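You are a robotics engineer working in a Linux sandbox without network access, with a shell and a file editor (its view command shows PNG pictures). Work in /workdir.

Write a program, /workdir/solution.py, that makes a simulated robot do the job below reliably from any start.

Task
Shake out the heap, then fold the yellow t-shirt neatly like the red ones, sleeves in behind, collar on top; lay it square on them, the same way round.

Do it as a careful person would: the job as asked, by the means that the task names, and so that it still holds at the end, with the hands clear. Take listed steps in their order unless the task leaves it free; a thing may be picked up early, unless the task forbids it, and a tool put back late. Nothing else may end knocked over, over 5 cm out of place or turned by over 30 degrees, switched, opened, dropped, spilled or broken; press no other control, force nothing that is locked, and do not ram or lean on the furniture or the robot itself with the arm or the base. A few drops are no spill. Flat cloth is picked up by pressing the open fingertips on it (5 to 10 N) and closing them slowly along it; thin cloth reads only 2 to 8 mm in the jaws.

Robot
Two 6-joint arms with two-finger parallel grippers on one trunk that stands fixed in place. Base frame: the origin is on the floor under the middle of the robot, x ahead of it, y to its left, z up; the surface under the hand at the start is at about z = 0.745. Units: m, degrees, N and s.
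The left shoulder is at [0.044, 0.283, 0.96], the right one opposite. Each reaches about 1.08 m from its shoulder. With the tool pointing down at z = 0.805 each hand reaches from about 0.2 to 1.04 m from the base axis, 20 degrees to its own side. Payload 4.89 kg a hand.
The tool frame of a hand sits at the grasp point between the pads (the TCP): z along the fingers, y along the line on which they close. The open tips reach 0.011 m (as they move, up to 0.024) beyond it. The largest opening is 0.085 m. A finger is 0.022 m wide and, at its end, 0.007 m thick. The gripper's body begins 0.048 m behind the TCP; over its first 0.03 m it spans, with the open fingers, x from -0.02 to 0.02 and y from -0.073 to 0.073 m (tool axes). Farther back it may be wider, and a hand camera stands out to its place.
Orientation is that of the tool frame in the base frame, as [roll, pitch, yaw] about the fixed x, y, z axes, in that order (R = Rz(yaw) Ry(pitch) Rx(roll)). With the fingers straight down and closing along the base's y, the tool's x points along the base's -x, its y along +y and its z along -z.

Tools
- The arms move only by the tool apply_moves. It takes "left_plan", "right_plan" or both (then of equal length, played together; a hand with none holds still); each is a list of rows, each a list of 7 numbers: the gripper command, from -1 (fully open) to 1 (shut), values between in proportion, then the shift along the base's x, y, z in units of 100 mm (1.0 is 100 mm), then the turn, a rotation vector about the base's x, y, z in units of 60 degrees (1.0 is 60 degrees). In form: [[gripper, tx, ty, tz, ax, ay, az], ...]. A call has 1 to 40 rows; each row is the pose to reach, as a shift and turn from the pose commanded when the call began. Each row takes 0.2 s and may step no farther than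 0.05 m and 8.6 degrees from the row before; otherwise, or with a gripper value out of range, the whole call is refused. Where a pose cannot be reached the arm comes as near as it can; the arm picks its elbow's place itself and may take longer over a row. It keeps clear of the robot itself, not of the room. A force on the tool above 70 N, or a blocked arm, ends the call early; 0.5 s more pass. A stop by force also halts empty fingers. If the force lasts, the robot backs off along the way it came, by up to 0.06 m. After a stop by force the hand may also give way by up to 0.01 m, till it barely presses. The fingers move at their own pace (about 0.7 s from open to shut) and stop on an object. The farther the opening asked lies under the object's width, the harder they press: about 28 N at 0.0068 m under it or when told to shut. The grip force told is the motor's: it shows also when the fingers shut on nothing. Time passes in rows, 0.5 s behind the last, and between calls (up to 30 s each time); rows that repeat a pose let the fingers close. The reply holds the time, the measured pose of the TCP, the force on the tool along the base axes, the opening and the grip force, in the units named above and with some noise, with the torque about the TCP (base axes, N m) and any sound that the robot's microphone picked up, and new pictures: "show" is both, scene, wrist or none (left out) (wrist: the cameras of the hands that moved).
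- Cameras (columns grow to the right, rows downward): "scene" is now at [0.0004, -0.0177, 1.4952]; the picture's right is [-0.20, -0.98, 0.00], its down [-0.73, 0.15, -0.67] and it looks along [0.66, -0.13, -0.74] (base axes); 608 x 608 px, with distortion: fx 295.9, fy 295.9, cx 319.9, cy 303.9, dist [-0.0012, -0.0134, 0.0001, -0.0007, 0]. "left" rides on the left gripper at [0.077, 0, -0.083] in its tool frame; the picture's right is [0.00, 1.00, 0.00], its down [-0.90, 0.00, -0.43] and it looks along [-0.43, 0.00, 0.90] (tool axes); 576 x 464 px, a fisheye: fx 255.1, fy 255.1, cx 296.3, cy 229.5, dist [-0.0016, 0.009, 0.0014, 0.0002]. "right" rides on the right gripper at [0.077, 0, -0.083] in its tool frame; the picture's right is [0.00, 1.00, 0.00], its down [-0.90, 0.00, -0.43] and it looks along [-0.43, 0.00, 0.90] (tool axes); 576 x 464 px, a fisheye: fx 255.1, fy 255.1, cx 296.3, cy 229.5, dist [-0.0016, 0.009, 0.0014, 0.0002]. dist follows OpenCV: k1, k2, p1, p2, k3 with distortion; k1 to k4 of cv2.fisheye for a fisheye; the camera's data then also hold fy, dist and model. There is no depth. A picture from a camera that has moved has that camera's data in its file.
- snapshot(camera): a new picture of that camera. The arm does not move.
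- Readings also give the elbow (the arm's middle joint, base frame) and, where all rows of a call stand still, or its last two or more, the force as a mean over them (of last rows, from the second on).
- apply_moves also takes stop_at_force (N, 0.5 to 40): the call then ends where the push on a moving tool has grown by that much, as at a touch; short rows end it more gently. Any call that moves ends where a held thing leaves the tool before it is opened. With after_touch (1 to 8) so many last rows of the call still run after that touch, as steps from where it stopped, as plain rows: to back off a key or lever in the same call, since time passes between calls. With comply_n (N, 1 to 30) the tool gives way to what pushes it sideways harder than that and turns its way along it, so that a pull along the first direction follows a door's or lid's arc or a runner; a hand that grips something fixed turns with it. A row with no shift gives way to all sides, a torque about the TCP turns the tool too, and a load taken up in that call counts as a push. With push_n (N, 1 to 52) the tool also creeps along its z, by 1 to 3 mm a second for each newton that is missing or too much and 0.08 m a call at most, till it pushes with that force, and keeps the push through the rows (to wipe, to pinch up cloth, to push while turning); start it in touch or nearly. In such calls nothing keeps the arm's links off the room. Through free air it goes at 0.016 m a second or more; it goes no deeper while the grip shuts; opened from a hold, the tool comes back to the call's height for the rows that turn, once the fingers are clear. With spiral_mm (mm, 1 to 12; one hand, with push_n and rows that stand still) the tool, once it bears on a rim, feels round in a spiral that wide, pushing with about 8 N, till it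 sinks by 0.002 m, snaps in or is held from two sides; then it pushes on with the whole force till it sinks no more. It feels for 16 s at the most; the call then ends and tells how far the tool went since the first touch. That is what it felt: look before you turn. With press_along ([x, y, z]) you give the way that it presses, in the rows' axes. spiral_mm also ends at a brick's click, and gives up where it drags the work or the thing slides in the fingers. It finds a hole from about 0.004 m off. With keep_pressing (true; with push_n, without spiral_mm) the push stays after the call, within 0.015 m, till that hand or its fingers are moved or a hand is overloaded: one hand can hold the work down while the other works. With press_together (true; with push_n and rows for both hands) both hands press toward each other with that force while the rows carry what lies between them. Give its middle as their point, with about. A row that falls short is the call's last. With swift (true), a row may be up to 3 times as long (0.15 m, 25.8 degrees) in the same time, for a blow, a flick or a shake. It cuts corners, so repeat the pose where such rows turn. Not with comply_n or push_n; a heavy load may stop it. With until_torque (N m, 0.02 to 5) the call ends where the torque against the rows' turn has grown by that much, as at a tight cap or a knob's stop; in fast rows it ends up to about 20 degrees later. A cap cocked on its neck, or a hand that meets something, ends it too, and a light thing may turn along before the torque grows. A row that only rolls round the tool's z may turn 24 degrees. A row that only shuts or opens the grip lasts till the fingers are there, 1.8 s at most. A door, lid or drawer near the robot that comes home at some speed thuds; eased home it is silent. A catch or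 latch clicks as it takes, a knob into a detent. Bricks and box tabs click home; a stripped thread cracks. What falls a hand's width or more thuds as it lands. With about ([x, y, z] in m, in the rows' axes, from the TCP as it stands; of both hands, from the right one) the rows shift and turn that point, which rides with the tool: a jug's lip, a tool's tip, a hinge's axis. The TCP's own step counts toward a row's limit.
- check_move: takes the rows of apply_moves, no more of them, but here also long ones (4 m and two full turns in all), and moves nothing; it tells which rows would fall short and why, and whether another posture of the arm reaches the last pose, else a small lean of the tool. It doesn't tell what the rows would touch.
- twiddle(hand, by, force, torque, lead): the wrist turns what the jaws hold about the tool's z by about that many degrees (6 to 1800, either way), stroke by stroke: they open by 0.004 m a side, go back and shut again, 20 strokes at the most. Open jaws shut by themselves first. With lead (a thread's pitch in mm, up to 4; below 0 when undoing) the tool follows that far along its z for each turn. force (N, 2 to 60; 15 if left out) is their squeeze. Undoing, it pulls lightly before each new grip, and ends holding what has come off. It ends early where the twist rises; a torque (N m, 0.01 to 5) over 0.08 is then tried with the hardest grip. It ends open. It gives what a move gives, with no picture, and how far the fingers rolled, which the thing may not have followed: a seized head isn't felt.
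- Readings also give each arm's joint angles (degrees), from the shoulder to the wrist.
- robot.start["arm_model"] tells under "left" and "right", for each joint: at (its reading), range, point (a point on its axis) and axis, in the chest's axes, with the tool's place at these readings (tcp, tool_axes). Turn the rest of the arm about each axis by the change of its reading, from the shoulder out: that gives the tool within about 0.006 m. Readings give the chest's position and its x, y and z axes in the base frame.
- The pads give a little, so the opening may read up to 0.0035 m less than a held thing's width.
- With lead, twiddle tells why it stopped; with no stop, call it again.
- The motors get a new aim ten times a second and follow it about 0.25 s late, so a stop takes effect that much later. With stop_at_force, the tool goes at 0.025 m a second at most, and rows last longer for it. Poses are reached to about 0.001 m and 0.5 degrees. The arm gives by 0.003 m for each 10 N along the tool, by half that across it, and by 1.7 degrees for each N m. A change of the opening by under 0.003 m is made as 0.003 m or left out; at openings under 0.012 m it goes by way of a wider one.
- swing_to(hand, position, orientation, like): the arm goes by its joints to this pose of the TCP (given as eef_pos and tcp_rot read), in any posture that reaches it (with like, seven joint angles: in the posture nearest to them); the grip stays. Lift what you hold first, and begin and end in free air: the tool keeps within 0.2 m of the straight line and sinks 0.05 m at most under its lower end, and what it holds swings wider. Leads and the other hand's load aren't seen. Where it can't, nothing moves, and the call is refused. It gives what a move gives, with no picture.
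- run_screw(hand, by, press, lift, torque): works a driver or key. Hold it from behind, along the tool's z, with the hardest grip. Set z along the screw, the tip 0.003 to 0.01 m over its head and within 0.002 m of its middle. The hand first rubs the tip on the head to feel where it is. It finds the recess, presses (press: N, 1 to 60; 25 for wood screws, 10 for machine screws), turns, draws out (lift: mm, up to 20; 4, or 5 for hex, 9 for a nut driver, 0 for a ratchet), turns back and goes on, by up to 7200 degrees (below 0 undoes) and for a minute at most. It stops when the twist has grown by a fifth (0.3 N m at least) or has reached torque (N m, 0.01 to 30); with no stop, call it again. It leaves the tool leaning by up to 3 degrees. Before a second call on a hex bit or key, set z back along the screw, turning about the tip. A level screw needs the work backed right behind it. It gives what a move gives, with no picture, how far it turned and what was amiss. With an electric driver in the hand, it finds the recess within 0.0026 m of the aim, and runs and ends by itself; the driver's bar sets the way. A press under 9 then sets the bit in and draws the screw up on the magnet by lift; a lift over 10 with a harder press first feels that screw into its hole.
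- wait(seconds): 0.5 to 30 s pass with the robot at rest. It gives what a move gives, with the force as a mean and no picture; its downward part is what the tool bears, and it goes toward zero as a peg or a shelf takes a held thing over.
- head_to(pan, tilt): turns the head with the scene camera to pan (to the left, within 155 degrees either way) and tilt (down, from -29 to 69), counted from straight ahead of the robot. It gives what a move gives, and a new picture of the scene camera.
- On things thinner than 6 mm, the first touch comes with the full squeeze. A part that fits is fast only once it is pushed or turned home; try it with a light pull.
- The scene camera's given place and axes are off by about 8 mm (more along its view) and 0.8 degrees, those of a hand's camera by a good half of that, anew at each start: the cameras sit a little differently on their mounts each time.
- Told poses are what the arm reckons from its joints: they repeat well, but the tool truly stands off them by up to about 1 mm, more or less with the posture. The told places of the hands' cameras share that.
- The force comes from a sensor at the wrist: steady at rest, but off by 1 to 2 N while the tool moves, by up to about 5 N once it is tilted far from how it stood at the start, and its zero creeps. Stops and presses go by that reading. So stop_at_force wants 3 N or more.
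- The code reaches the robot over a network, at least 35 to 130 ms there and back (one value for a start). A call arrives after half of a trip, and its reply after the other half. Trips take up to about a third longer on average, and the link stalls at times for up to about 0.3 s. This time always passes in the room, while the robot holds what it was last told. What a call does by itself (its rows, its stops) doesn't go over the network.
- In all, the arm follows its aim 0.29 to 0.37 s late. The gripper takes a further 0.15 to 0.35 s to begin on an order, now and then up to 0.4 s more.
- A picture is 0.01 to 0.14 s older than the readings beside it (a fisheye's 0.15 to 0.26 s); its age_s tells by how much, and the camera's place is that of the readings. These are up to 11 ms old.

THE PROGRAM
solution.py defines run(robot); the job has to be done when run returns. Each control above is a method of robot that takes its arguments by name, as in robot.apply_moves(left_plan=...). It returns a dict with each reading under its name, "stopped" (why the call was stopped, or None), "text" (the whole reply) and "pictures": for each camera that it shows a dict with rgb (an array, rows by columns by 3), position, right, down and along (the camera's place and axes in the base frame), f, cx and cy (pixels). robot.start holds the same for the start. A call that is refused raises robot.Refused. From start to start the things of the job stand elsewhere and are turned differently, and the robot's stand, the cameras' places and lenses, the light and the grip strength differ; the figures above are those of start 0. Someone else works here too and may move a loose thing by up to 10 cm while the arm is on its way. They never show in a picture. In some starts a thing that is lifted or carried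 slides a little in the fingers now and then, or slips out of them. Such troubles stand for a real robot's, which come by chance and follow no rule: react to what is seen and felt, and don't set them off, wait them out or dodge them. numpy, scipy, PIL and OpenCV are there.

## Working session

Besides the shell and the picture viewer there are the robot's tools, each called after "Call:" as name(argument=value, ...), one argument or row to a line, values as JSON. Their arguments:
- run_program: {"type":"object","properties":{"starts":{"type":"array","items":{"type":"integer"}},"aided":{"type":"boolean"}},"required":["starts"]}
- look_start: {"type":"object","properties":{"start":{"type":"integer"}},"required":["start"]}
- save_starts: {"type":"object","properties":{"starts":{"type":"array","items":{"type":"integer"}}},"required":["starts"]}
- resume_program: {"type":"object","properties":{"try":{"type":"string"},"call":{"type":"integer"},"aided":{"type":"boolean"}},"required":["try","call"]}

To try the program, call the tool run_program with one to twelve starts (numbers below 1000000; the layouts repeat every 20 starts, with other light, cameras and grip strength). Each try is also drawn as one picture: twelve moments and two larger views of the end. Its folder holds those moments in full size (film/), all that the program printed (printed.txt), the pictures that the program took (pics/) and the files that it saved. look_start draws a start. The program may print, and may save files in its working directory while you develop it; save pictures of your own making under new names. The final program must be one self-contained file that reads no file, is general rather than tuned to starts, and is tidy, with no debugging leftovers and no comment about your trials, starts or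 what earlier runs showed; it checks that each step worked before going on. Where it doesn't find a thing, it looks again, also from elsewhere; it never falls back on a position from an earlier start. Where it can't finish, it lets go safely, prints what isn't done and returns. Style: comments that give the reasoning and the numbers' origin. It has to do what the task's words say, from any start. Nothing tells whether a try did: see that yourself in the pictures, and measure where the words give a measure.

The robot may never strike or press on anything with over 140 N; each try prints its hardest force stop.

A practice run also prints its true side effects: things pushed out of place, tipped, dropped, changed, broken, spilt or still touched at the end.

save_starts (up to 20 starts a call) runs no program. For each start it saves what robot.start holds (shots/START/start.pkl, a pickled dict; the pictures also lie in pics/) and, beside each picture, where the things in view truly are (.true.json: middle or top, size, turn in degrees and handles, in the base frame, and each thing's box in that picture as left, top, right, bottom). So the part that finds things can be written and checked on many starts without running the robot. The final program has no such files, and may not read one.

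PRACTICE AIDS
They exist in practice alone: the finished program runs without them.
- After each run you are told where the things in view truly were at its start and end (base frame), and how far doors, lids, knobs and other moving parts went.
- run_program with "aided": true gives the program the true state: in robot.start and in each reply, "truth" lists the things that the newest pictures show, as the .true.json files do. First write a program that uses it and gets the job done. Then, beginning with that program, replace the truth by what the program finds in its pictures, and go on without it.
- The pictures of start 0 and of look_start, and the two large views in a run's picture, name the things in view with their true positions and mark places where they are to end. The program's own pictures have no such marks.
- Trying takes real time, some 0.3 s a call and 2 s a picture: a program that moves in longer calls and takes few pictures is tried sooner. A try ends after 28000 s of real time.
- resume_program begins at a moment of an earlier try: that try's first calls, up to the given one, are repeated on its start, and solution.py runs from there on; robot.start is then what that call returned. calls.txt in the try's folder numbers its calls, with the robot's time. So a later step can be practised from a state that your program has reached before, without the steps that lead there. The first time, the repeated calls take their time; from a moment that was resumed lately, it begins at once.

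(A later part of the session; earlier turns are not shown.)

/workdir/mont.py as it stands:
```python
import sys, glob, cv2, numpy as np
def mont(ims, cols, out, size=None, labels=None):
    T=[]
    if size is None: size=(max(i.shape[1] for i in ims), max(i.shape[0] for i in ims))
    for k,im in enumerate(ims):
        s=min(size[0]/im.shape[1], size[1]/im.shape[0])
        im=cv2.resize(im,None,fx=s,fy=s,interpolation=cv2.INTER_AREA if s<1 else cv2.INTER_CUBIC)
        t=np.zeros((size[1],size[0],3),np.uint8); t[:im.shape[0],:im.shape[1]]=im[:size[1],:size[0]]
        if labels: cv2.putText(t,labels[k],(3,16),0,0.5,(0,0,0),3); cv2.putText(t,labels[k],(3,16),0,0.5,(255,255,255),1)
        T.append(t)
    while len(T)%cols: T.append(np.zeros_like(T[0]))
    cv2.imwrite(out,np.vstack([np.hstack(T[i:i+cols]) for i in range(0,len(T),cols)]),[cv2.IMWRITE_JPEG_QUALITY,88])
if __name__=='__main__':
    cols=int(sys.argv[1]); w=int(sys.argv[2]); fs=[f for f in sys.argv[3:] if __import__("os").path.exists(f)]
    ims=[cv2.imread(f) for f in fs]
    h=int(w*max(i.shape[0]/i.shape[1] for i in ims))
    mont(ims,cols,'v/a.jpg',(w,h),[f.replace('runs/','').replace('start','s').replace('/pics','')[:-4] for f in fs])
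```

Call:
run_program(
  starts=[21,23,28,29,30,22,36,35,37,26,27,31],
  aided=true,
)

```text
start 21: the program ran to its end; ended at 382 s after 143 calls; force stops 0; side effects: child tee is still touched; picture: runs/017_start21/film.png
truly, at the start (base frame, m): yellow t-shirt middle [0.79, 0.119, 0.777], its own corners (two of the hem, then the upper outer ends) [[0.768, 0.176, 0.746], [0.817, 0.126, 0.746], [0.784, 0.012, 0.749], [0.756, 0.09, 0.746]], the middle of its top edge [0.758, 0.103, 0.804], 18% lying open
truly, at the end (base frame, m): yellow t-shirt middle [0.705, -0.003, 0.75], its own corners (two of the hem, then the upper outer ends) [[0.957, 0.154, 0.748], [0.931, -0.158, 0.747], [0.568, -0.182, 0.75], [0.582, 0.161, 0.746]], the middle of its top edge [0.485, -0.008, 0.747], 90% lying open; green shorts middle [1.101, 0.065, 0.776], its own corners (two of the hem, then the upper outer ends) [[1.138, 0.034, 0.746], [1.175, 0.131, 0.747], [0.984, 0.13, 0.747], [1.059, 0.011, 0.747]], the middle of its top edge [1.0, -0.022, 0.746], 22% lying open; folded red t-shirt middle [0.685, -0.453, 0.755], turned -105.0 degrees; folded red t-shirt middle [0.676, -0.451, 0.776], turned -103.0 degrees
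truly, parts that move: white mailer left inner wall turns from 90 (shut) to 0 (open) degrees: 0 at the start, 0 to 0 on the way, 0 at the end
Setback in carry: the shirt is not folded neatly
cut short

start 23: the program ran to its end; ended at 230 s after 89 calls; force stops 0; side effects: none; picture: runs/017_start23/film.png
truly, at the start (base frame, m): yellow t-shirt middle [0.736, -0.113, 0.777], its own corners (two of the hem, then the upper outer ends) [[0.697, -0.067, 0.746], [0.759, -0.098, 0.746], [0.766, -0.216, 0.749], [0.713, -0.152, 0.746]], the middle of its top edge [0.711, -0.139, 0.804], 18% lying open; switch base leaflet middle [1.029, 0.312, 1.213], turned -90.0 degrees; folded red t-shirt middle [0.628, -0.582, 0.776], turned -62.0 degrees; folded red t-shirt middle [0.635, -0.573, 0.755], turned -64.0 degrees
truly, at the end (base frame, m): yellow t-shirt middle [0.614, -0.573, 0.8], its own corners (two of the hem, then the upper outer ends) [[0.695, -0.519, 0.811], [0.754, -0.577, 0.796], [0.676, -0.566, 0.808], [0.531, -0.532, 0.796]], the middle of its top edge [0.704, -0.504, 0.802], 27% lying open; folded red t-shirt middle [0.628, -0.582, 0.776], turned -62.0 degrees; folded red t-shirt middle [0.634, -0.573, 0.755], turned -64.0 degrees
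truly, parts that move: white mailer left inner wall turns from 90 (shut) to 0 (open) degrees: 0 at the start, 0 to 0 on the way, 0 at the end
The yellow shirt lies folded on the pile.

start 28: the program ran to its end; ended at 207 s after 75 calls; force stops 0; side effects: none; picture: runs/017_start28/film.png
truly, at the start (base frame, m): yellow t-shirt middle [0.538, 0.04, 0.777], its own corners (two of the hem, then the upper outer ends) [[0.513, 0.096, 0.746], [0.563, 0.048, 0.746], [0.536, -0.067, 0.749], [0.504, 0.009, 0.746]], the middle of its top edge [0.506, 0.023, 0.804], 18% lying open; switch base leaflet middle [0.829, 0.412, 1.213], turned -90.0 degrees; folded red t-shirt middle [0.455, -0.507, 0.776], turned -75.0 degrees; folded red t-shirt middle [0.465, -0.494, 0.755], turned -78.0 degrees
truly, at the end (base frame, m): yellow t-shirt middle [0.444, -0.515, 0.798], its own corners (two of the hem, then the upper outer ends) [[0.566, -0.439, 0.798], [0.583, -0.55, 0.797], [0.457, -0.565, 0.801], [0.406, -0.491, 0.791]], the middle of its top edge [0.543, -0.487, 0.792], 30% lying open; folded red t-shirt middle [0.455, -0.507, 0.776], turned -75.0 degrees; folded red t-shirt middle [0.465, -0.494, 0.755], turned -78.0 degrees
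truly, parts that move: white mailer left inner wall turns from 90 (shut) to 0 (open) degrees: 0 at the start, 0 to 0 on the way, 0 at the end
The yellow shirt lies folded on the pile.

start 29: the program ran to its end; ended at 103 s after 37 calls; force stops 0; side effects: none; picture: runs/017_start29/film.png
truly, at the start (base frame, m): yellow t-shirt middle [0.771, -0.343, 0.777], its own corners (two of the hem, then the upper outer ends) [[0.77, -0.282, 0.746], [0.799, -0.345, 0.746], [0.729, -0.441, 0.749], [0.729, -0.358, 0.746]], the middle of its top edge [0.735, -0.347, 0.804], 18% lying open
truly, at the end (base frame, m): yellow t-shirt middle [0.627, -0.422, 0.755], its own corners (two of the hem, then the upper outer ends) [[0.852, -0.277, 0.747], [0.81, -0.612, 0.749], [0.543, -0.652, 0.754], [0.56, -0.148, 0.748]], the middle of its top edge [0.589, -0.408, 0.747], 63% lying open; folded red t-shirt middle [0.703, -0.851, 0.776], turned -62.0 degrees; folded red t-shirt middle [0.709, -0.842, 0.755], turned -64.0 degrees
truly, parts that move: white mailer left inner wall turns from 90 (shut) to 0 (open) degrees: 0 at the start, 0 to 0 on the way, 0 at the end
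Setback in lay_flat: the cloth lies out of reach
Setback in lay_flat: the cloth lies out of reach
Setback in lay_flat: the cloth lies out of reach
Not done: shake_out, lay_flat, fold_right_side, fold_left_side, fold_in_half, carry, square_up

start 30: the program ran to its end; ended at 215 s after 79 calls; force stops 0; side effects: none; picture: runs/017_start30/film.png
truly, at the start (base frame, m): yellow t-shirt middle [0.61, 0.264, 0.777], its own corners (two of the hem, then the upper outer ends) [[0.597, 0.324, 0.746], [0.637, 0.267, 0.746], [0.585, 0.16, 0.749], [0.57, 0.242, 0.746]], the middle of its top edge [0.575, 0.254, 0.804], 18% lying open; folded red t-shirt middle [0.428, -0.213, 0.776], turned -104.0 degrees; folded red t-shirt middle [0.438, -0.214, 0.755], turned -107.0 degrees
truly, at the end (base frame, m): yellow t-shirt middle [0.421, -0.221, 0.799], its own corners (two of the hem, then the upper outer ends) [[0.525, -0.233, 0.804], [0.513, -0.335, 0.793], [0.423, -0.298, 0.796], [0.488, -0.149, 0.797]], the middle of its top edge [0.533, -0.246, 0.801], 28% lying open; folded red t-shirt middle [0.428, -0.213, 0.776], turned -105.0 degrees; folded red t-shirt middle [0.438, -0.214, 0.755], turned -107.0 degrees
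truly, parts that move: white mailer left inner wall turns from 90 (shut) to 0 (open) degrees: 0 at the start, 0 to 0 on the way, 0 at the end
The yellow shirt lies folded on the pile.

start 22: the program ran to its end; ended at 240 s after 87 calls; force stops 0; side effects: none; picture: runs/017_start22/film.png
truly, at the start (base frame, m): yellow t-shirt middle [0.743, -0.103, 0.777], its own corners (two of the hem, then the upper outer ends) [[0.712, -0.05, 0.746], [0.768, -0.091, 0.746], [0.753, -0.209, 0.749], [0.713, -0.137, 0.746]], the middle of its top edge [0.713, -0.123, 0.804], 18% lying open; folded red t-shirt middle [0.665, -0.529, 0.776], turned -116.0 degrees; folded red t-shirt middle [0.675, -0.525, 0.755], turned -118.0 degrees
truly, at the end (base frame, m): yellow t-shirt middle [0.671, -0.529, 0.8], its own corners (two of the hem, then the upper outer ends) [[0.793, -0.517, 0.788], [0.758, -0.59, 0.801], [0.653, -0.619, 0.803], [0.663, -0.458, 0.803]], the middle of its top edge [0.771, -0.567, 0.808], 26% lying open; folded red t-shirt middle [0.665, -0.529, 0.776], turned -116.0 degrees; folded red t-shirt middle [0.675, -0.525, 0.755], turned -118.0 degrees
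truly, parts that move: white mailer left inner wall turns from 90 (shut) to 0 (open) degrees: 0 at the start, 0 to 0 on the way, 0 at the end
The yellow shirt lies folded on the pile.

start 36: the program ran to its end; ended at 279 s after 109 calls; force stops 0; side effects: none; picture: runs/017_start36/film.png
truly, at the start (base frame, m): yellow t-shirt middle [0.75, 0.051, 0.777], its own corners (two of the hem, then the upper outer ends) [[0.695, 0.077, 0.746], [0.764, 0.075, 0.746], [0.819, -0.03, 0.749], [0.745, 0.006, 0.746]], the middle of its top edge [0.738, 0.018, 0.804], 18% lying open; switch base leaflet middle [0.648, 0.524, 1.213], turned -45.0 degrees
truly, at the end (base frame, m): yellow t-shirt middle [0.679, -0.115, 0.756], its own corners (two of the hem, then the upper outer ends) [[0.78, -0.149, 0.753], [0.693, 0.105, 0.747], [0.485, -0.066, 0.756], [0.694, -0.238, 0.746]], the middle of its top edge [0.699, -0.225, 0.783], 50% lying open; folded red t-shirt middle [0.968, -0.348, 0.776], turned -26.0 degrees; folded red t-shirt middle [0.965, -0.333, 0.755], turned -28.0 degrees
truly, parts that move: white mailer left wall top turns from 90 (shut) to 0 (open) degrees: 0 at the start, 0 to 0 on the way, 0 at the end; white mailer left inner wall turns from 90 (shut) to 0 (open) degrees: 0 at the start, 0 to 0 on the way, 0 at the end
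Setback in fold_in_half: the sides are not folded in straight
Setback in lay_flat: the cloth is not where it was
Setback in lay_flat: the hem does not show
Not done: shake_out, lay_flat, fold_right_side, fold_left_side, fold_in_half, carry, square_up

start 35: the program ran to its end; ended at 283 s after 113 calls; force stops 0; side effects: none; picture: runs/017_start35/film.png
truly, at the start (base frame, m): yellow t-shirt middle [0.744, -0.054, 0.777], its own corners (two of the hem, then the upper outer ends) [[0.708, -0.004, 0.746], [0.767, -0.041, 0.746], [0.763, -0.159, 0.749], [0.717, -0.091, 0.746]], the middle of its top edge [0.716, -0.077, 0.804], 18% lying open
truly, at the end (base frame, m): yellow t-shirt middle [0.685, -0.391, 0.757], its own corners (two of the hem, then the upper outer ends) [[0.815, -0.404, 0.757], [0.791, -0.469, 0.759], [0.691, -0.465, 0.754], [0.68, -0.318, 0.767]], the middle of its top edge [0.792, -0.393, 0.757], 30% lying open; folded red t-shirt middle [0.687, -0.616, 0.776], turned -106.0 degrees; folded red t-shirt middle [0.697, -0.624, 0.755], turned -107.0 degrees
truly, parts that move: white mailer left inner wall turns from 90 (shut) to 0 (open) degrees: 0 at the start, 0 to 0 on the way, 0 at the end
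Setback in square_up: a pinch caught no cloth
Setback in square_up: a pinch caught no cloth
Setback in square_up: a pinch caught no cloth
Not done: shake_out, lay_flat, fold_right_side, fold_left_side, fold_in_half, carry, square_up

start 37: the program ran to its end; ended at 240 s after 88 calls; force stops 0; side effects: none; picture: runs/017_start37/film.png
truly, at the start (base frame, m): yellow t-shirt middle [0.747, -0.134, 0.777], its own corners (two of the hem, then the upper outer ends) [[0.738, -0.074, 0.746], [0.774, -0.133, 0.746], [0.717, -0.237, 0.748], [0.706, -0.155, 0.746]], the middle of its top edge [0.712, -0.142, 0.804], 18% lying open; switch base leaflet middle [1.029, 0.262, 1.213], turned -90.0 degrees
truly, at the end (base frame, m): yellow t-shirt middle [0.626, -0.622, 0.798], its own corners (two of the hem, then the upper outer ends) [[0.752, -0.59, 0.803], [0.71, -0.674, 0.807], [0.672, -0.704, 0.798], [0.641, -0.587, 0.794]], the middle of its top edge [0.728, -0.599, 0.8], 28% lying open; folded red t-shirt middle [0.639, -0.629, 0.776], turned -92.0 degrees; folded red t-shirt middle [0.648, -0.627, 0.755], turned -94.0 degrees
truly, parts that move: white mailer left inner wall turns from 90 (shut) to 0 (open) degrees: 0 at the start, 0 to 0 on the way, 0 at the end
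The yellow shirt lies folded on the pile.

start 26: the program ran to its end; ended at 442 s after 177 calls; force stops 0; side effects: none; picture: runs/017_start26/film.png
truly, at the start (base frame, m): yellow t-shirt middle [0.724, 0.041, 0.777], its own corners (two of the hem, then the upper outer ends) [[0.718, 0.102, 0.746], [0.751, 0.041, 0.746], [0.688, -0.059, 0.748], [0.682, 0.023, 0.746]], the middle of its top edge [0.688, 0.035, 0.804], 18% lying open; folded red t-shirt middle [0.67, -0.473, 0.776], turned -77.0 degrees
truly, at the end (base frame, m): yellow t-shirt middle [0.581, -0.083, 0.752], its own corners (two of the hem, then the upper outer ends) [[0.761, 0.104, 0.747], [0.776, -0.235, 0.749], [0.526, -0.336, 0.782], [0.482, 0.173, 0.759]], the middle of its top edge [0.564, -0.087, 0.76], 66% lying open; folded red t-shirt middle [0.699, -0.474, 0.755], turned -76.0 degrees; folded red t-shirt middle [0.7, -0.499, 0.776], turned -79.0 degrees
truly, parts that move: white mailer left inner wall turns from 90 (shut) to 0 (open) degrees: 0 at the start, 0 to 0 on the way, 0 at the end
Setback in square_up: the shirt does not lie square on the pile
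Setback in shake_out: the shirt's free end is not in view
cut short

start 27: the program ran to its end; ended at 381 s after 166 calls; force stops 1, the hardest at 70 N; side effects: child tee is still touched; picture: runs/017_start27/film.png
truly, at the start (base frame, m): yellow t-shirt middle [0.665, 0.096, 0.777], its own corners (two of the hem, then the upper outer ends) [[0.64, 0.151, 0.746], [0.691, 0.105, 0.746], [0.665, -0.011, 0.749], [0.632, 0.065, 0.746]], the middle of its top edge [0.634, 0.078, 0.804], 18% lying open; folded red t-shirt middle [0.611, -0.389, 0.776], turned -60.0 degrees; folded red t-shirt middle [0.617, -0.381, 0.755], turned -63.0 degrees
truly, at the end (base frame, m): yellow t-shirt middle [0.482, -0.003, 0.762], its own corners (two of the hem, then the upper outer ends) [[0.525, 0.118, 0.751], [0.43, 0.123, 0.762], [0.529, -0.044, 0.755], [0.442, 0.156, 0.75]], the middle of its top edge [0.578, -0.062, 0.747], 29% lying open; folded red t-shirt middle [0.617, -0.381, 0.755], turned -63.0 degrees; folded red t-shirt middle [0.611, -0.389, 0.776], turned -60.0 degrees
truly, parts that move: white mailer left inner wall turns from 90 (shut) to 0 (open) degrees: 0 at the start, 0 to 0 on the way, 0 at the end
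Setback in square_up: the shirt does not lie square on the pile
Setback in shake_out: stopped in row 1 (right hand): the force on the tool passed its limit at 70 N (the readings are from after the stop); the commanded pose is now the measured one
cut short

start 31: the program ran to its end; ended at 228 s after 88 calls; force stops 0; side effects: none; picture: runs/017_start31/film.png
truly, at the start (base frame, m): yellow t-shirt middle [0.69, 0.034, 0.777], its own corners (two of the hem, then the upper outer ends) [[0.649, 0.079, 0.746], [0.712, 0.05, 0.746], [0.722, -0.068, 0.749], [0.668, -0.006, 0.746]], the middle of its top edge [0.665, 0.008, 0.804], 18% lying open; folded red t-shirt middle [0.59, -0.472, 0.776], turned -81.0 degrees
truly, at the end (base frame, m): yellow t-shirt middle [0.58, -0.478, 0.799], its own corners (two of the hem, then the upper outer ends) [[0.692, -0.407, 0.798], [0.707, -0.543, 0.801], [0.598, -0.56, 0.8], [0.578, -0.427, 0.792]], the middle of its top edge [0.684, -0.466, 0.793], 29% lying open; folded red t-shirt middle [0.59, -0.474, 0.776], turned -81.0 degrees; folded red t-shirt middle [0.602, -0.461, 0.755], turned -84.0 degrees
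truly, parts that move: white mailer left inner wall turns from 90 (shut) to 0 (open) degrees: 0 at the start, 0 to 0 on the way, 0 at the end
The yellow shirt lies folded on the pile.
```

```bash
cd /workdir; cat > show.sh <<'EOF'
# usage: show.sh RUN "regex" starts...
r=$1; p=$2; shift; shift
for s in "$@"; do echo "== $s"; grep -E "$p" runs/${r}_start$s/log.txt | cut -c1-${W:-150}; done
EOF
sh show.sh 017 "^gap|^flat|^refit|^strip|^packet|landing|  off|  tow|tracked|SETBACK|strain" 21 23 28 30 22 37 31 | sed 's/\[[-0-9., ]*\] \[-[01].[0-9]*, [-0-9.]*\]//'
```

```text
== 21
   strain 0.649 4 {'rspan': (0.6, 2)}
gap 0.5
flat  [0.36, 0.484] 0.179
refit  [0.285, 0.469] 0.004
strip  [0.214, 0.492] [0.206, 0.217, 0.219, 0.219, 0.217, 0.213, 0.212, 0.212] 0.111
packet [0.832, 0.014] 16.199 [0.218, 0.221] out 0.01 fill 0.871 print [-0.041, -0.062]
SETBACK carry Spoilt('the shirt is not folded neatly')
gap 0.316
gap 0.304
gap 0.52
gap 0.467
== 23
gap 0.52
flat  [0.354, 0.494] 0.176
refit  [0.291, 0.493] -0.012
strip  [0.203, 0.497] [0.206, 0.209, 0.211, 0.207, 0.203, 0.201, 0.199, 0.196] 0.108
packet [0.777, -0.153] -20.794 [0.207, 0.236] out 0.009 fill 0.979 print [0.016, -0.051]
  landing [0.03, 0.0]
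tracked [0.625, -0.584] [0.895, 0.447]
packet [0.616, -0.564] 3.295 [0.213, 0.227] out 0.007 fill 0.957 print [0.031, -0.055]
  off 0.029 [0.021, 0.0]
  tow [-0.021, -0.001] -3.295 -0.001 0.018 0.027 [0.002, -0.015]
tracked [0.625, -0.584] [0.895, 0.447]
packet [0.624, -0.581] -1.529 [0.222, 0.231] out 0.005 fill 0.937 print [0.029, -0.057]
  off 0.012 [0.003, 0.0]
packet [0.624, -0.581] -1.529 [0.222, 0.231] out 0.005 fill 0.937 print [0.029, -0.057]
== 28
gap 0.52
flat  [0.346, 0.484] 0.166
refit  [0.277, 0.486] 0.001
strip  [0.203, 0.486] [0.207, 0.211, 0.214, 0.21, 0.203, 0.199, 0.194, 0.195] 0.108
packet [0.571, -0.05] -10.687 [0.213, 0.233] out 0.002 fill 0.986 print [0.005, -0.061]
  landing [0.0, 0.0]
tracked [0.45, -0.51] [0.977, 0.214]
packet [0.453, -0.512] -1.532 [0.213, 0.239] out 0.002 fill 0.988 print [0.005, -0.069]
  off 0.01 [-0.002, 0.002]
packet [0.453, -0.512] -1.532 [0.213, 0.239] out 0.002 fill 0.988 print [0.005, -0.069]
== 30
gap 0.501
flat  [0.349, 0.484] 0.17
refit  [0.282, 0.483] -0.006
strip  [0.202, 0.485] [0.2, 0.204, 0.205, 0.204, 0.203, 0.2, 0.203, 0.204] 0.104
packet [0.616, 0.184] 13.855 [0.207, 0.224] out 0.009 fill 0.967 print [0.006, -0.041]
  landing [0.0, 0.0]
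tracked [0.422, -0.219] [0.965, -0.261]
packet [0.42, -0.223] -0.396 [0.216, 0.229] out 0.008 fill 0.956 print [0.013, -0.053]
  off 0.01 [-0.004, -0.001]
packet [0.42, -0.223] -0.396 [0.216, 0.229] out 0.008 fill 0.956 print [0.013, -0.053]
== 22
gap 0.497
flat  [0.352, 0.49] 0.173
refit  [0.284, 0.491] -0.005
strip  [0.205, 0.49] [0.204, 0.208, 0.211, 0.21, 0.207, 0.203, 0.204, 0.202] 0.107
packet [0.773, -0.137] 31.356 [0.206, 0.236] out 0.003 fill 0.988 print [0.012, -0.058]
  landing [0.029, -0.116]
tracked [0.663, -0.53] [0.897, -0.443]
packet [0.576, -0.459] 0.394 [0.211, 0.205] out 0.01 fill 0.903 print [0.003, -0.061]
  off 0.123 [0.024, -0.109]
  tow [-0.025, 0.109] -0.394 -0.025 -0.019 0.058 [0.112, -0.083]
tracked [0.664, -0.528] [0.897, -0.443]
packet [0.671, -0.531] 4.991 [0.21, 0.218] out 0.012 fill 0.966 print [0.015, -0.049]
  off 0.025 [0.0, 0.008]
packet [0.671, -0.531] 4.991 [0.21, 0.218] out 0.012 fill 0.966 print [0.015, -0.049]
== 37
gap 0.52
flat  [0.352, 0.492] 0.174
refit  [0.289, 0.493] -0.012
strip  [0.201, 0.492] [0.2, 0.206, 0.203, 0.205, 0.203, 0.202, 0.202, 0.197] 0.106
packet [0.787, -0.209] 12.281 [0.202, 0.233] out 0.008 fill 0.987 print [0.023, -0.053]
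  landing [0.131, -0.033]
tracked [0.636, -0.629] [0.999, -0.052]
packet [0.608, -0.506] 3.185 [0.179, 0.222] out 0.004 fill 0.976 print [0.021, -0.059]
  off 0.142 [0.121, -0.034]
  tow [-0.123, 0.027] -3.185 0.027 0.02 0.063 [0.023, -0.131]
tracked [0.632, -0.627] [0.999, -0.052]
packet [0.633, -0.626] 5.025 [0.228, 0.233] out 0.004 fill 0.932 print [0.024, -0.064]
  off 0.021 [0.001, 0.001]
packet [0.633, -0.626] 5.025 [0.228, 0.233] out 0.004 fill 0.932 print [0.024, -0.064]
== 31
gap 0.481
flat  [0.354, 0.492] 0.174
refit  [0.275, 0.494] 0.011
strip  [0.208, 0.489] [0.193, 0.21, 0.221, 0.22, 0.213, 0.204, 0.2, 0.193] 0.112
packet [0.771, -0.059] -5.658 [0.22, 0.229] out 0.002 fill 0.966 print [0.003, -0.044]
  landing [0.12, -0.0]
tracked [0.586, -0.471] [0.993, 0.121]
packet [0.574, -0.364] 3.35 [0.193, 0.23] out 0.006 fill 0.947 print [0.007, -0.061]
  off 0.123 [0.108, 0.001]
  tow [-0.107, -0.007] -3.35 -0.007 -0.0 0.058 [0.008, -0.114]
tracked [0.586, -0.471] [0.993, 0.121]
packet [0.584, -0.475] -0.817 [0.236, 0.23] out 0.003 fill 0.962 print [-0.001, -0.061]
  off 0.019 [-0.004, -0.002]
packet [0.584, -0.475] -0.817 [0.236, 0.23] out 0.003 fill 0.962 print [-0.001, -0.061]
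```

```bash
cd /workdir && python3 mont.py 4 400 $(for s in 23 28 30 22 37 31; do ls runs/017_start$s/d*_final.png; done) $(ls runs/017_start21/d*_carry.png | head -1) $(ls runs/017_start36/d*_fold_in_half.png | head -1)
```

```text
(no output)
```

View /workdir/v/a.jpg

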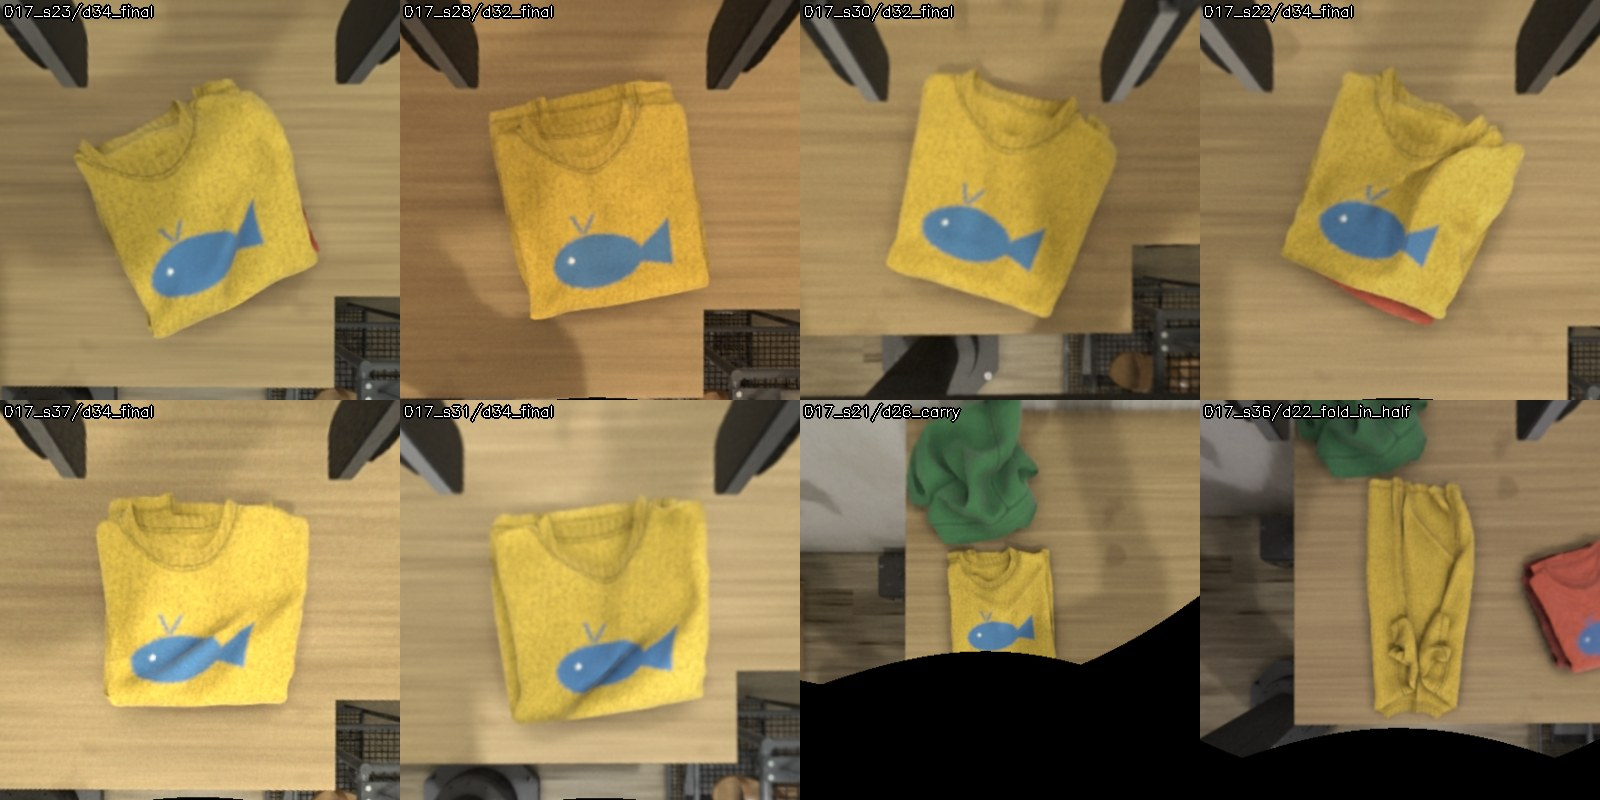

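```bash
cd /workdir; ls; wc -l src/*; cat src/a_base.py src/b_see.py
```

```text
build.sh
dry.py
e.py
final.py
geo.py
last.py
layouts.pkl
lib.py
mont.py
old
pics
runs
shots
show.sh
solution.py
src
start0
t1.py
t2.py
t3.py
v
  108 src/a_base.py
  252 src/b_see.py
  129 src/c_kin.py
  136 src/d_move.py
  129 src/e_pinch.py
  545 src/f_job.py
   60 src/x_dbg.py
    4 src/y_var.py
 1363 total
"""Shake out the yellow t-shirt, fold it like the red ones and lay it on their pile.

1. One hand lifts the heap by a tip and shakes it; the other takes the end that trails.
   Spread and shaken between them, the shirt shows its hem.
2. Hung by the hem's corners and shaken again, it is laid out face down, hem away from the robot.
3. Both sides, with the sleeves, are folded in; then the collar end is folded over onto the hem.
   That leaves the print and the collar on top and the sleeves inside.
4. Both hands take the packet by the corners of its fold and drape it on the pile. Where the left
   arm cannot reach that far, it is laid as near as can be and the right hand tows it home.

After each step a hand's camera looks from above. A step that has not worked raises Setback: the
hands put the cloth down, and the work goes on from the state in which the shirt is then seen.

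Units are metres, newtons and, where the name or comment says so, degrees.
"""
import itertools

import cv2
import numpy as np
from scipy import ndimage as ndi
from scipy.spatial.transform import Rotation as Rot

HANDS = ("left", "right")
Z = np.array([0.0, 0.0, 1.0])

TOP = 0.745                # the table's top, as given in the task
PILE_TOP = TOP + 0.041     # two folded shirts of about 0.02 m each

# The child's shirt as it lies flat, measured in the pictures; heights count from the hem.
WIDTH, LENGTH = 0.35, 0.49
SLEEVE_AT = 0.38           # the middle of a sleeve
SHOULDER_AT = 0.465        # the shoulder seam where the side folds cross it


class Setback(Exception):
    """A step has not come out as it should, and is worth repeating."""


class Spoilt(Setback):
    """The shirt lies so that it has to be shaken out anew."""


def unit(v):
    v = np.asarray(v, float)
    return v / (np.linalg.norm(v) + 1e-12)


def dist(a, b):
    return float(np.linalg.norm(np.asarray(a, float) - b))


def side(d):
    """The level direction d, turned a quarter to the left."""
    return np.array([-d[1], d[0]])


def heading(a):
    return np.array([np.cos(a), np.sin(a)])


def angle(a, b):
    return np.arctan2(side(a) @ b, a @ b)


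def turned(d, a):
    return d * np.cos(a) + side(d) * np.sin(a)


def at(p, z):
    return np.array([p[0], p[1], z])


class Frame:
    """Axes on a shirt: `up` points to the collar, x counts to the left of that and y along it."""

    def __init__(self, origin, up, size=None):
        self.o, self.up, self.size = np.asarray(origin, float), unit(up), size

    @property
    def left(self):
        return side(self.up)

    def at(self, x, y):
        return self.o + x * self.left + y * self.up

    def corners(self):
        return np.array([self.at(*(self.size / 2 * signs)) for signs in ((1, 1), (1, -1), (-1, -1), (-1, 1))])

    def xy(self, points):
        return np.stack([(points - self.o) @ self.left, (points - self.o) @ self.up], -1)


class Table:
    """Axes on the table: from its front left corner, u counts to the back and v to the right."""

    def __init__(self, corner, yaw):
        self.o, self.yaw = np.asarray(corner, float), yaw
        self.u = heading(yaw)
        self.v = -side(self.u)

    def at(self, u, v):
        return self.o + u * self.u + v * self.v

    def uv(self, points):
        d = np.asarray(points)[..., :2] - self.o
        return np.stack([d @ self.u, d @ self.v], -1)


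# ---------------------------------------------------------------------------------------- seeing

def project(cam, points):
    """Column and row of points in a picture, and whether the lens shows them."""
    d = np.asarray(points, float) - cam["position"]
    x, y, z = d @ cam["right"], d @ cam["down"], d @ cam["along"]
    k = cam["dist"]
    if cam["model"] == "fisheye":
        r = np.hypot(x, y) + 1e-12
        t = np.arctan2(r, z)
        gain = t * (1 + k[0] * t**2 + k[1] * t**4 + k[2] * t**6 + k[3] * t**8) / r
        u, v, ok = x * gain, y * gain, t < 1.08    # the round picture ends 62 degrees off the axis
    else:
        a, b = x / np.maximum(z, 1e-3), y / np.maximum(z, 1e-3)
        r2 = a * a + b * b
        gain = 1 + k[0] * r2 + k[1] * r2**2 + k[4] * r2**3
        u = a * gain + 2 * k[2] * a * b + k[3] * (r2 + 2 * a * a)
        v = b * gain + k[2] * (r2 + 2 * b * b) + 2 * k[3] * a * b
        ok = (z > 0.02) & (r2 < 2.8)               # beyond the corners the polynomial folds back
    u, v = cam["f"] * u + cam["cx"], cam["fy"] * v + cam["cy"]
    rows, columns = cam["rgb"].shape[:2]
    return u, v, ok & (u > 1) & (u < columns - 2) & (v > 1) & (v < rows - 2)


def disc(r):
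    return cv2.getStructuringElement(cv2.MORPH_ELLIPSE, (2 * int(r) + 1,) * 2)


def opened(mask, r):
    return cv2.morphologyEx(mask.astype(np.uint8), cv2.MORPH_OPEN, disc(r)) > 0


def closed(mask, r):
    return cv2.morphologyEx(mask.astype(np.uint8), cv2.MORPH_CLOSE, disc(r)) > 0


def grown(mask, r):
    return cv2.dilate(mask.astype(np.uint8), disc(r)) > 0


def largest(mask):
    n, labels, stats, _ = cv2.connectedComponentsWithStats(mask.astype(np.uint8))
    if n < 2:
        return np.zeros(mask.shape, bool)
    return ndi.binary_fill_holes(labels == 1 + np.argmax(stats[1:, cv2.CC_STAT_AREA]))


class View:
    """A picture redrawn on a level plane, true to scale, and sorted by colour."""

    def __init__(self, cam, centre, half, res=0.002, z=TOP, up=(1.0, 0.0)):
        self.cam, self.res, self.n = cam, res, int(round(half / res))
        self.frame = Frame(np.asarray(centre)[:2], up)
        self.xy = self.world(np.dstack(np.meshgrid(*[np.arange(2 * self.n + 1)] * 2)))
        u, v, self.seen = project(cam, np.dstack([self.xy, np.full(self.xy.shape[:2], z)]))
        self.rgb = cv2.remap(cam["rgb"], np.where(self.seen, u, -9).astype(np.float32),
                             v.astype(np.float32), cv2.INTER_LINEAR)
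        # The logarithms of red/green and blue/green do not change with brightness or shade. The
        # bounds lie between the values of the cloths and of the wood, with room for a colour cast.
        log = np.log(cv2.GaussianBlur(self.rgb.astype(np.float32), (0, 0), 0.8) + 4)
        r, b = log[..., 0] - log[..., 1], log[..., 2] - log[..., 1]
        self.light, self.blueness = log[..., 1], b
        lit = self.seen & (log.max(-1) > np.log(30))
        self.yellow = lit & ((b < -0.68) | (-b - 1.8 * r > 0.27) & (b < -0.42)) & (r > -0.12) & (r < 0.45)
        self.red = lit & (r + 0.5 * b > 0.14) & (r > 0.24)
        self.green = lit & (r < -0.15) & (b < -0.1)
        self.blue = lit & (b - r > 0.25) & (b > 0.08)      # the print on the shirts' chests
        self.wood = lit & (b < -0.19) & (r > 0) & ~self.yellow & ~self.red
        self.shirt = self.garment(self.yellow)

    def garment(self, colour):
        """The largest piece of that colour, with the print that lies within it."""
        cloth = opened(colour, max(1, 0.002 / self.res))
        within = ndi.binary_fill_holes(closed(cloth, 0.03 / self.res))
        return largest(cloth | (closed(cloth | self.blue, 0.004 / self.res) & within))

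    def world(self, pixels):
        offset = self.res * (self.n - np.asarray(pixels, float))
        return self.frame.at(offset[..., :1], offset[..., 1:])

    def pixel(self, points):
        return self.n - self.frame.xy(np.asarray(points, float)[..., :2]) / self.res

    def value(self, image, points):
        px = self.pixel(points)
        return ndi.map_coordinates(image.astype(np.float32), [px[..., 1], px[..., 0]], order=1)

    def outline(self, mask):
        found = cv2.findContours(mask.astype(np.uint8), cv2.RETR_EXTERNAL, cv2.CHAIN_APPROX_NONE)[0]
        if not found:
            raise Setback("the shirt is not in view")
        return self.world(max(found, key=cv2.contourArea)[:, 0])

    def area(self, mask):
        return mask.sum() * self.res**2


def find_table(cams, heap):
    """The square corner, in front and to the left of the heap, where the bright wood begins."""
    maps = []
    for cam in cams:
        view = View(cam, heap + [0, -0.15], 0.85, 0.004)
        near = view.wood & (np.linalg.norm(view.xy - heap, axis=-1) < 0.3)
        if near.sum() > 500:
            # The floor is wood too, but darker and greyer than the top round the heap.
            bright = np.clip(1 + (view.light - np.percentile(view.light[near], 70)) / 0.9, 0, 1.2)
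            top = bright * np.clip(view.blueness / np.median(view.blueness[near]), 0, 1) * view.wood
            maps.append((view, top, view.seen & ~grown(view.yellow | view.green | view.red, 3)))
    if not maps:
        return None
    us, vs = np.arange(-0.72, 0.72, 0.004), np.arange(-0.44, 0.72, 0.004)
    n = 170                                       # each edge is followed for 0.68 m

    def best_corner(yaw):
        axes = Table(heap, yaw)
        grid = axes.at(us[:, None, None], vs[None, :, None])
        front = left = 0
        for view, top, bare in maps:
            g, ok = view.value(top, grid), view.value(bare, grid) > 0.5
            front += np.clip(np.roll(g, -2, 0) - np.roll(g, 2, 0), 0, 0.4) * ok * (np.roll(g, -8, 0) > 0.45)
            left += np.clip(np.roll(g, -2, 1) - np.roll(g, 2, 1), 0, 0.4) * ok * (np.roll(g, -4, 1) > 0.45)
        front = np.cumsum(ndi.gaussian_filter1d(front, 1, axis=0), 1)
        left = np.cumsum(ndi.gaussian_filter1d(left, 1, axis=1), 0)
        score = (front[:-n, n:] - front[:-n, :-n]) + (left[n:, :-n] - left[:-n, :-n])
        score *= (us[:-n, None] <= -0.1) & (vs[None, :-n] <= 0)
        i, j = np.unravel_index(np.argmax(score), score.shape)
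        return score[i, j], Table(axes.at(us[i], vs[j]), yaw)

    def best_of(degrees):
        return max(map(best_corner, np.radians(degrees)), key=lambda found: found[0])[1]

    coarse = best_of(np.arange(-60, 61, 3.0))
    return best_of(np.degrees(coarse.yaw) + np.arange(-2, 2.1, 0.5))


def end_of(points, d, depth=0.025):
    """The middle of the last `depth` of the points along d, at their very end."""
    along = points @ d
    return d * along.max() + side(d) * (points[along > along.max() - depth] @ side(d)).mean()


def find_tips(view):
    """The parts that stand out from the shirt's bulk, the boldest first, as (end, way out)."""
    core = opened(view.shirt, 0.62 * ndi.distance_transform_edt(view.shirt).max())
    out, (rows, columns) = ndi.distance_transform_edt(~core, return_indices=True)
    out *= view.shirt
    n, labels = cv2.connectedComponents((out > 0.45 * out.max()).astype(np.uint8))
    tips = []
    for part in sorted((labels == k for k in range(1, n)), key=lambda part: -(out[part]**2).sum()):
        d = unit((view.xy[part] - view.xy[rows[part], columns[part]]).mean(0))
        tips.append((end_of(view.xy[part], d), d))
    return tips


def fit_line(points):
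    """(point, direction) of the line through most of the points."""
    if len(points) < 10:
        raise Setback("an edge of the shirt is missing")
    keep = np.ones(len(points), bool)
    for tolerance in (0.012, 0.006, 0.004):
        centre = points[keep].mean(0)
        d = np.linalg.svd(points[keep] - centre, full_matrices=False)[2][0]
        off = np.abs((points - centre) @ side(d))
        keep = off <= max(tolerance, np.median(off))
    return centre, d


def meet(a, b):
    return a[0] + a[1] * ((b[0] - a[0]) @ side(b[1])) / (a[1] @ side(b[1]))


def find_hem(view):
    """A straight edge as long as the shirt is wide, with square corners: (corner, corner, way in)."""
    outline = view.outline(opened(view.shirt, 0.004 / view.res))
    corners = cv2.approxPolyDP(outline.astype(np.float32), 0.016, True)[:, 0].astype(float)
    best, hem = 0.9, None
    for a, b in itertools.permutations(corners, 2):
        length = dist(a, b)
        if not WIDTH - 0.065 < length < WIDTH + 0.035:      # rumples only shorten it
            continue
        axes = Frame(a, -side(b - a))

        def cloth(xs, ys):
            return view.value(view.shirt, axes.at(np.array(xs)[:, None, None], np.array(ys)[:, None])).mean()

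        across, deep = np.linspace(0.02, length - 0.02, 20), np.linspace(0.02, 0.15, 12)
        fit = min(cloth(across, deep), cloth(across[:2], deep), cloth(across[-2:], deep),
                  1 - cloth(across, [-0.022, -0.035]), 1 - cloth([-0.03], deep), 1 - cloth([length + 0.03], deep))
        if fit > best:
            x, y = axes.xy(outline).T
            edge = fit_line(outline[(x > 0.03) & (x < length - 0.03) & (abs(y) < 0.03)])
            ends = [meet(edge, fit_line(outline[(abs(x - e) < 0.04) & (y > 0.02) & (y < 0.13)])) for e in (0, length)]
            best, hem = fit, (*ends, -side(unit(ends[1] - ends[0])))
    return hem


def fit_sheet(view, guess, reach):
    """Axes in the middle of the hem, along the sides' first `reach`; the size is (width, length)."""
    outline = view.outline(view.shirt)
    x, y = guess.xy(outline).T
    sides = [fit_line(outline[(k * x > 0.05) & (y > 0.04) & (y < reach)]) for k in (1, -1)]
    up = unit(sum(d * np.sign(d @ guess.up) for _, d in sides))
    hem = fit_line(outline[(abs(x) < 0.085) & (y < 0.04)])
    sheet = Frame(meet(((sides[0][0] + sides[1][0]) / 2, up), hem), up)
    sheet.size = np.array([(sides[0][0] - sides[1][0]) @ sheet.left, sheet.xy(outline)[:, 1].max()])
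    return sheet


def find_folded(view, mask):
    """Axes in the middle of a folded shirt that lies face up, or None.

    The print lies in the half away from the collar, which tells the way round. `sticks_out` is
    how far any part reaches beyond the four edges.
    """
    picture = view.blue & mask
    if not 0.032 < view.area(mask) < 0.07 or view.area(picture) < 0.001:    # 0.05 and 0.004 m2 nominally
        return None
    outline = view.outline(mask)
    rough = unit(view.xy[mask].mean(0) - view.xy[picture].mean(0))

    def box(turn):
        axes = Frame([0, 0], turned(rough, turn))
        q = axes.xy(outline)
        low, high = np.percentile(q, [6, 94], axis=0)       # each edge holds a quarter of the outline
        folded = Frame(axes.at(*(low + high) / 2), axes.up, high - low)
        folded.sticks_out = max((low - q.min(0)).max(), (q.max(0) - high).max())
        folded.fill = view.area(mask) / folded.size.prod()
        folded.print_at = folded.xy(view.xy[picture].mean(0))
        return np.minimum(np.minimum(abs(q - low), abs(q - high)).min(1), 0.012).mean(), folded

    return min(map(box, np.radians(np.arange(-35, 35.1, 0.5))), key=lambda fit: fit[0])[1]


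def track_pile(cam, z, pile, shape):
    """The middle and the direction of the pile, now that part of it is covered.

    Its `shape` (a mask in its own axes) is laid where it takes in the most red and the least bare
    table. A small charge on moving keeps it in place while nothing shows that it has moved.
    """
    best = (-np.inf, None, None)
    for turn in np.radians(np.arange(-12, 12.1, 1.5)):
        view = View(cam, pile.o, 0.3, 0.002, z, turned(pile.up, turn))
        weight = view.red.astype(np.float32) - opened(view.wood, 1)
        gain = cv2.matchTemplate(weight, shape.astype(np.float32), cv2.TM_CCORR) * view.res**2
        n = shape.shape[0] // 2
        places = view.xy[n:-n, n:-n]
        gain -= 0.03 * (np.linalg.norm(places - pile.o, axis=-1) + 0.1 * abs(turn))
        if gain.max() > best[0]:
            best = (gain.max(), places.reshape(-1, 2)[gain.argmax()], view.frame.up)
    return best[1:]
```

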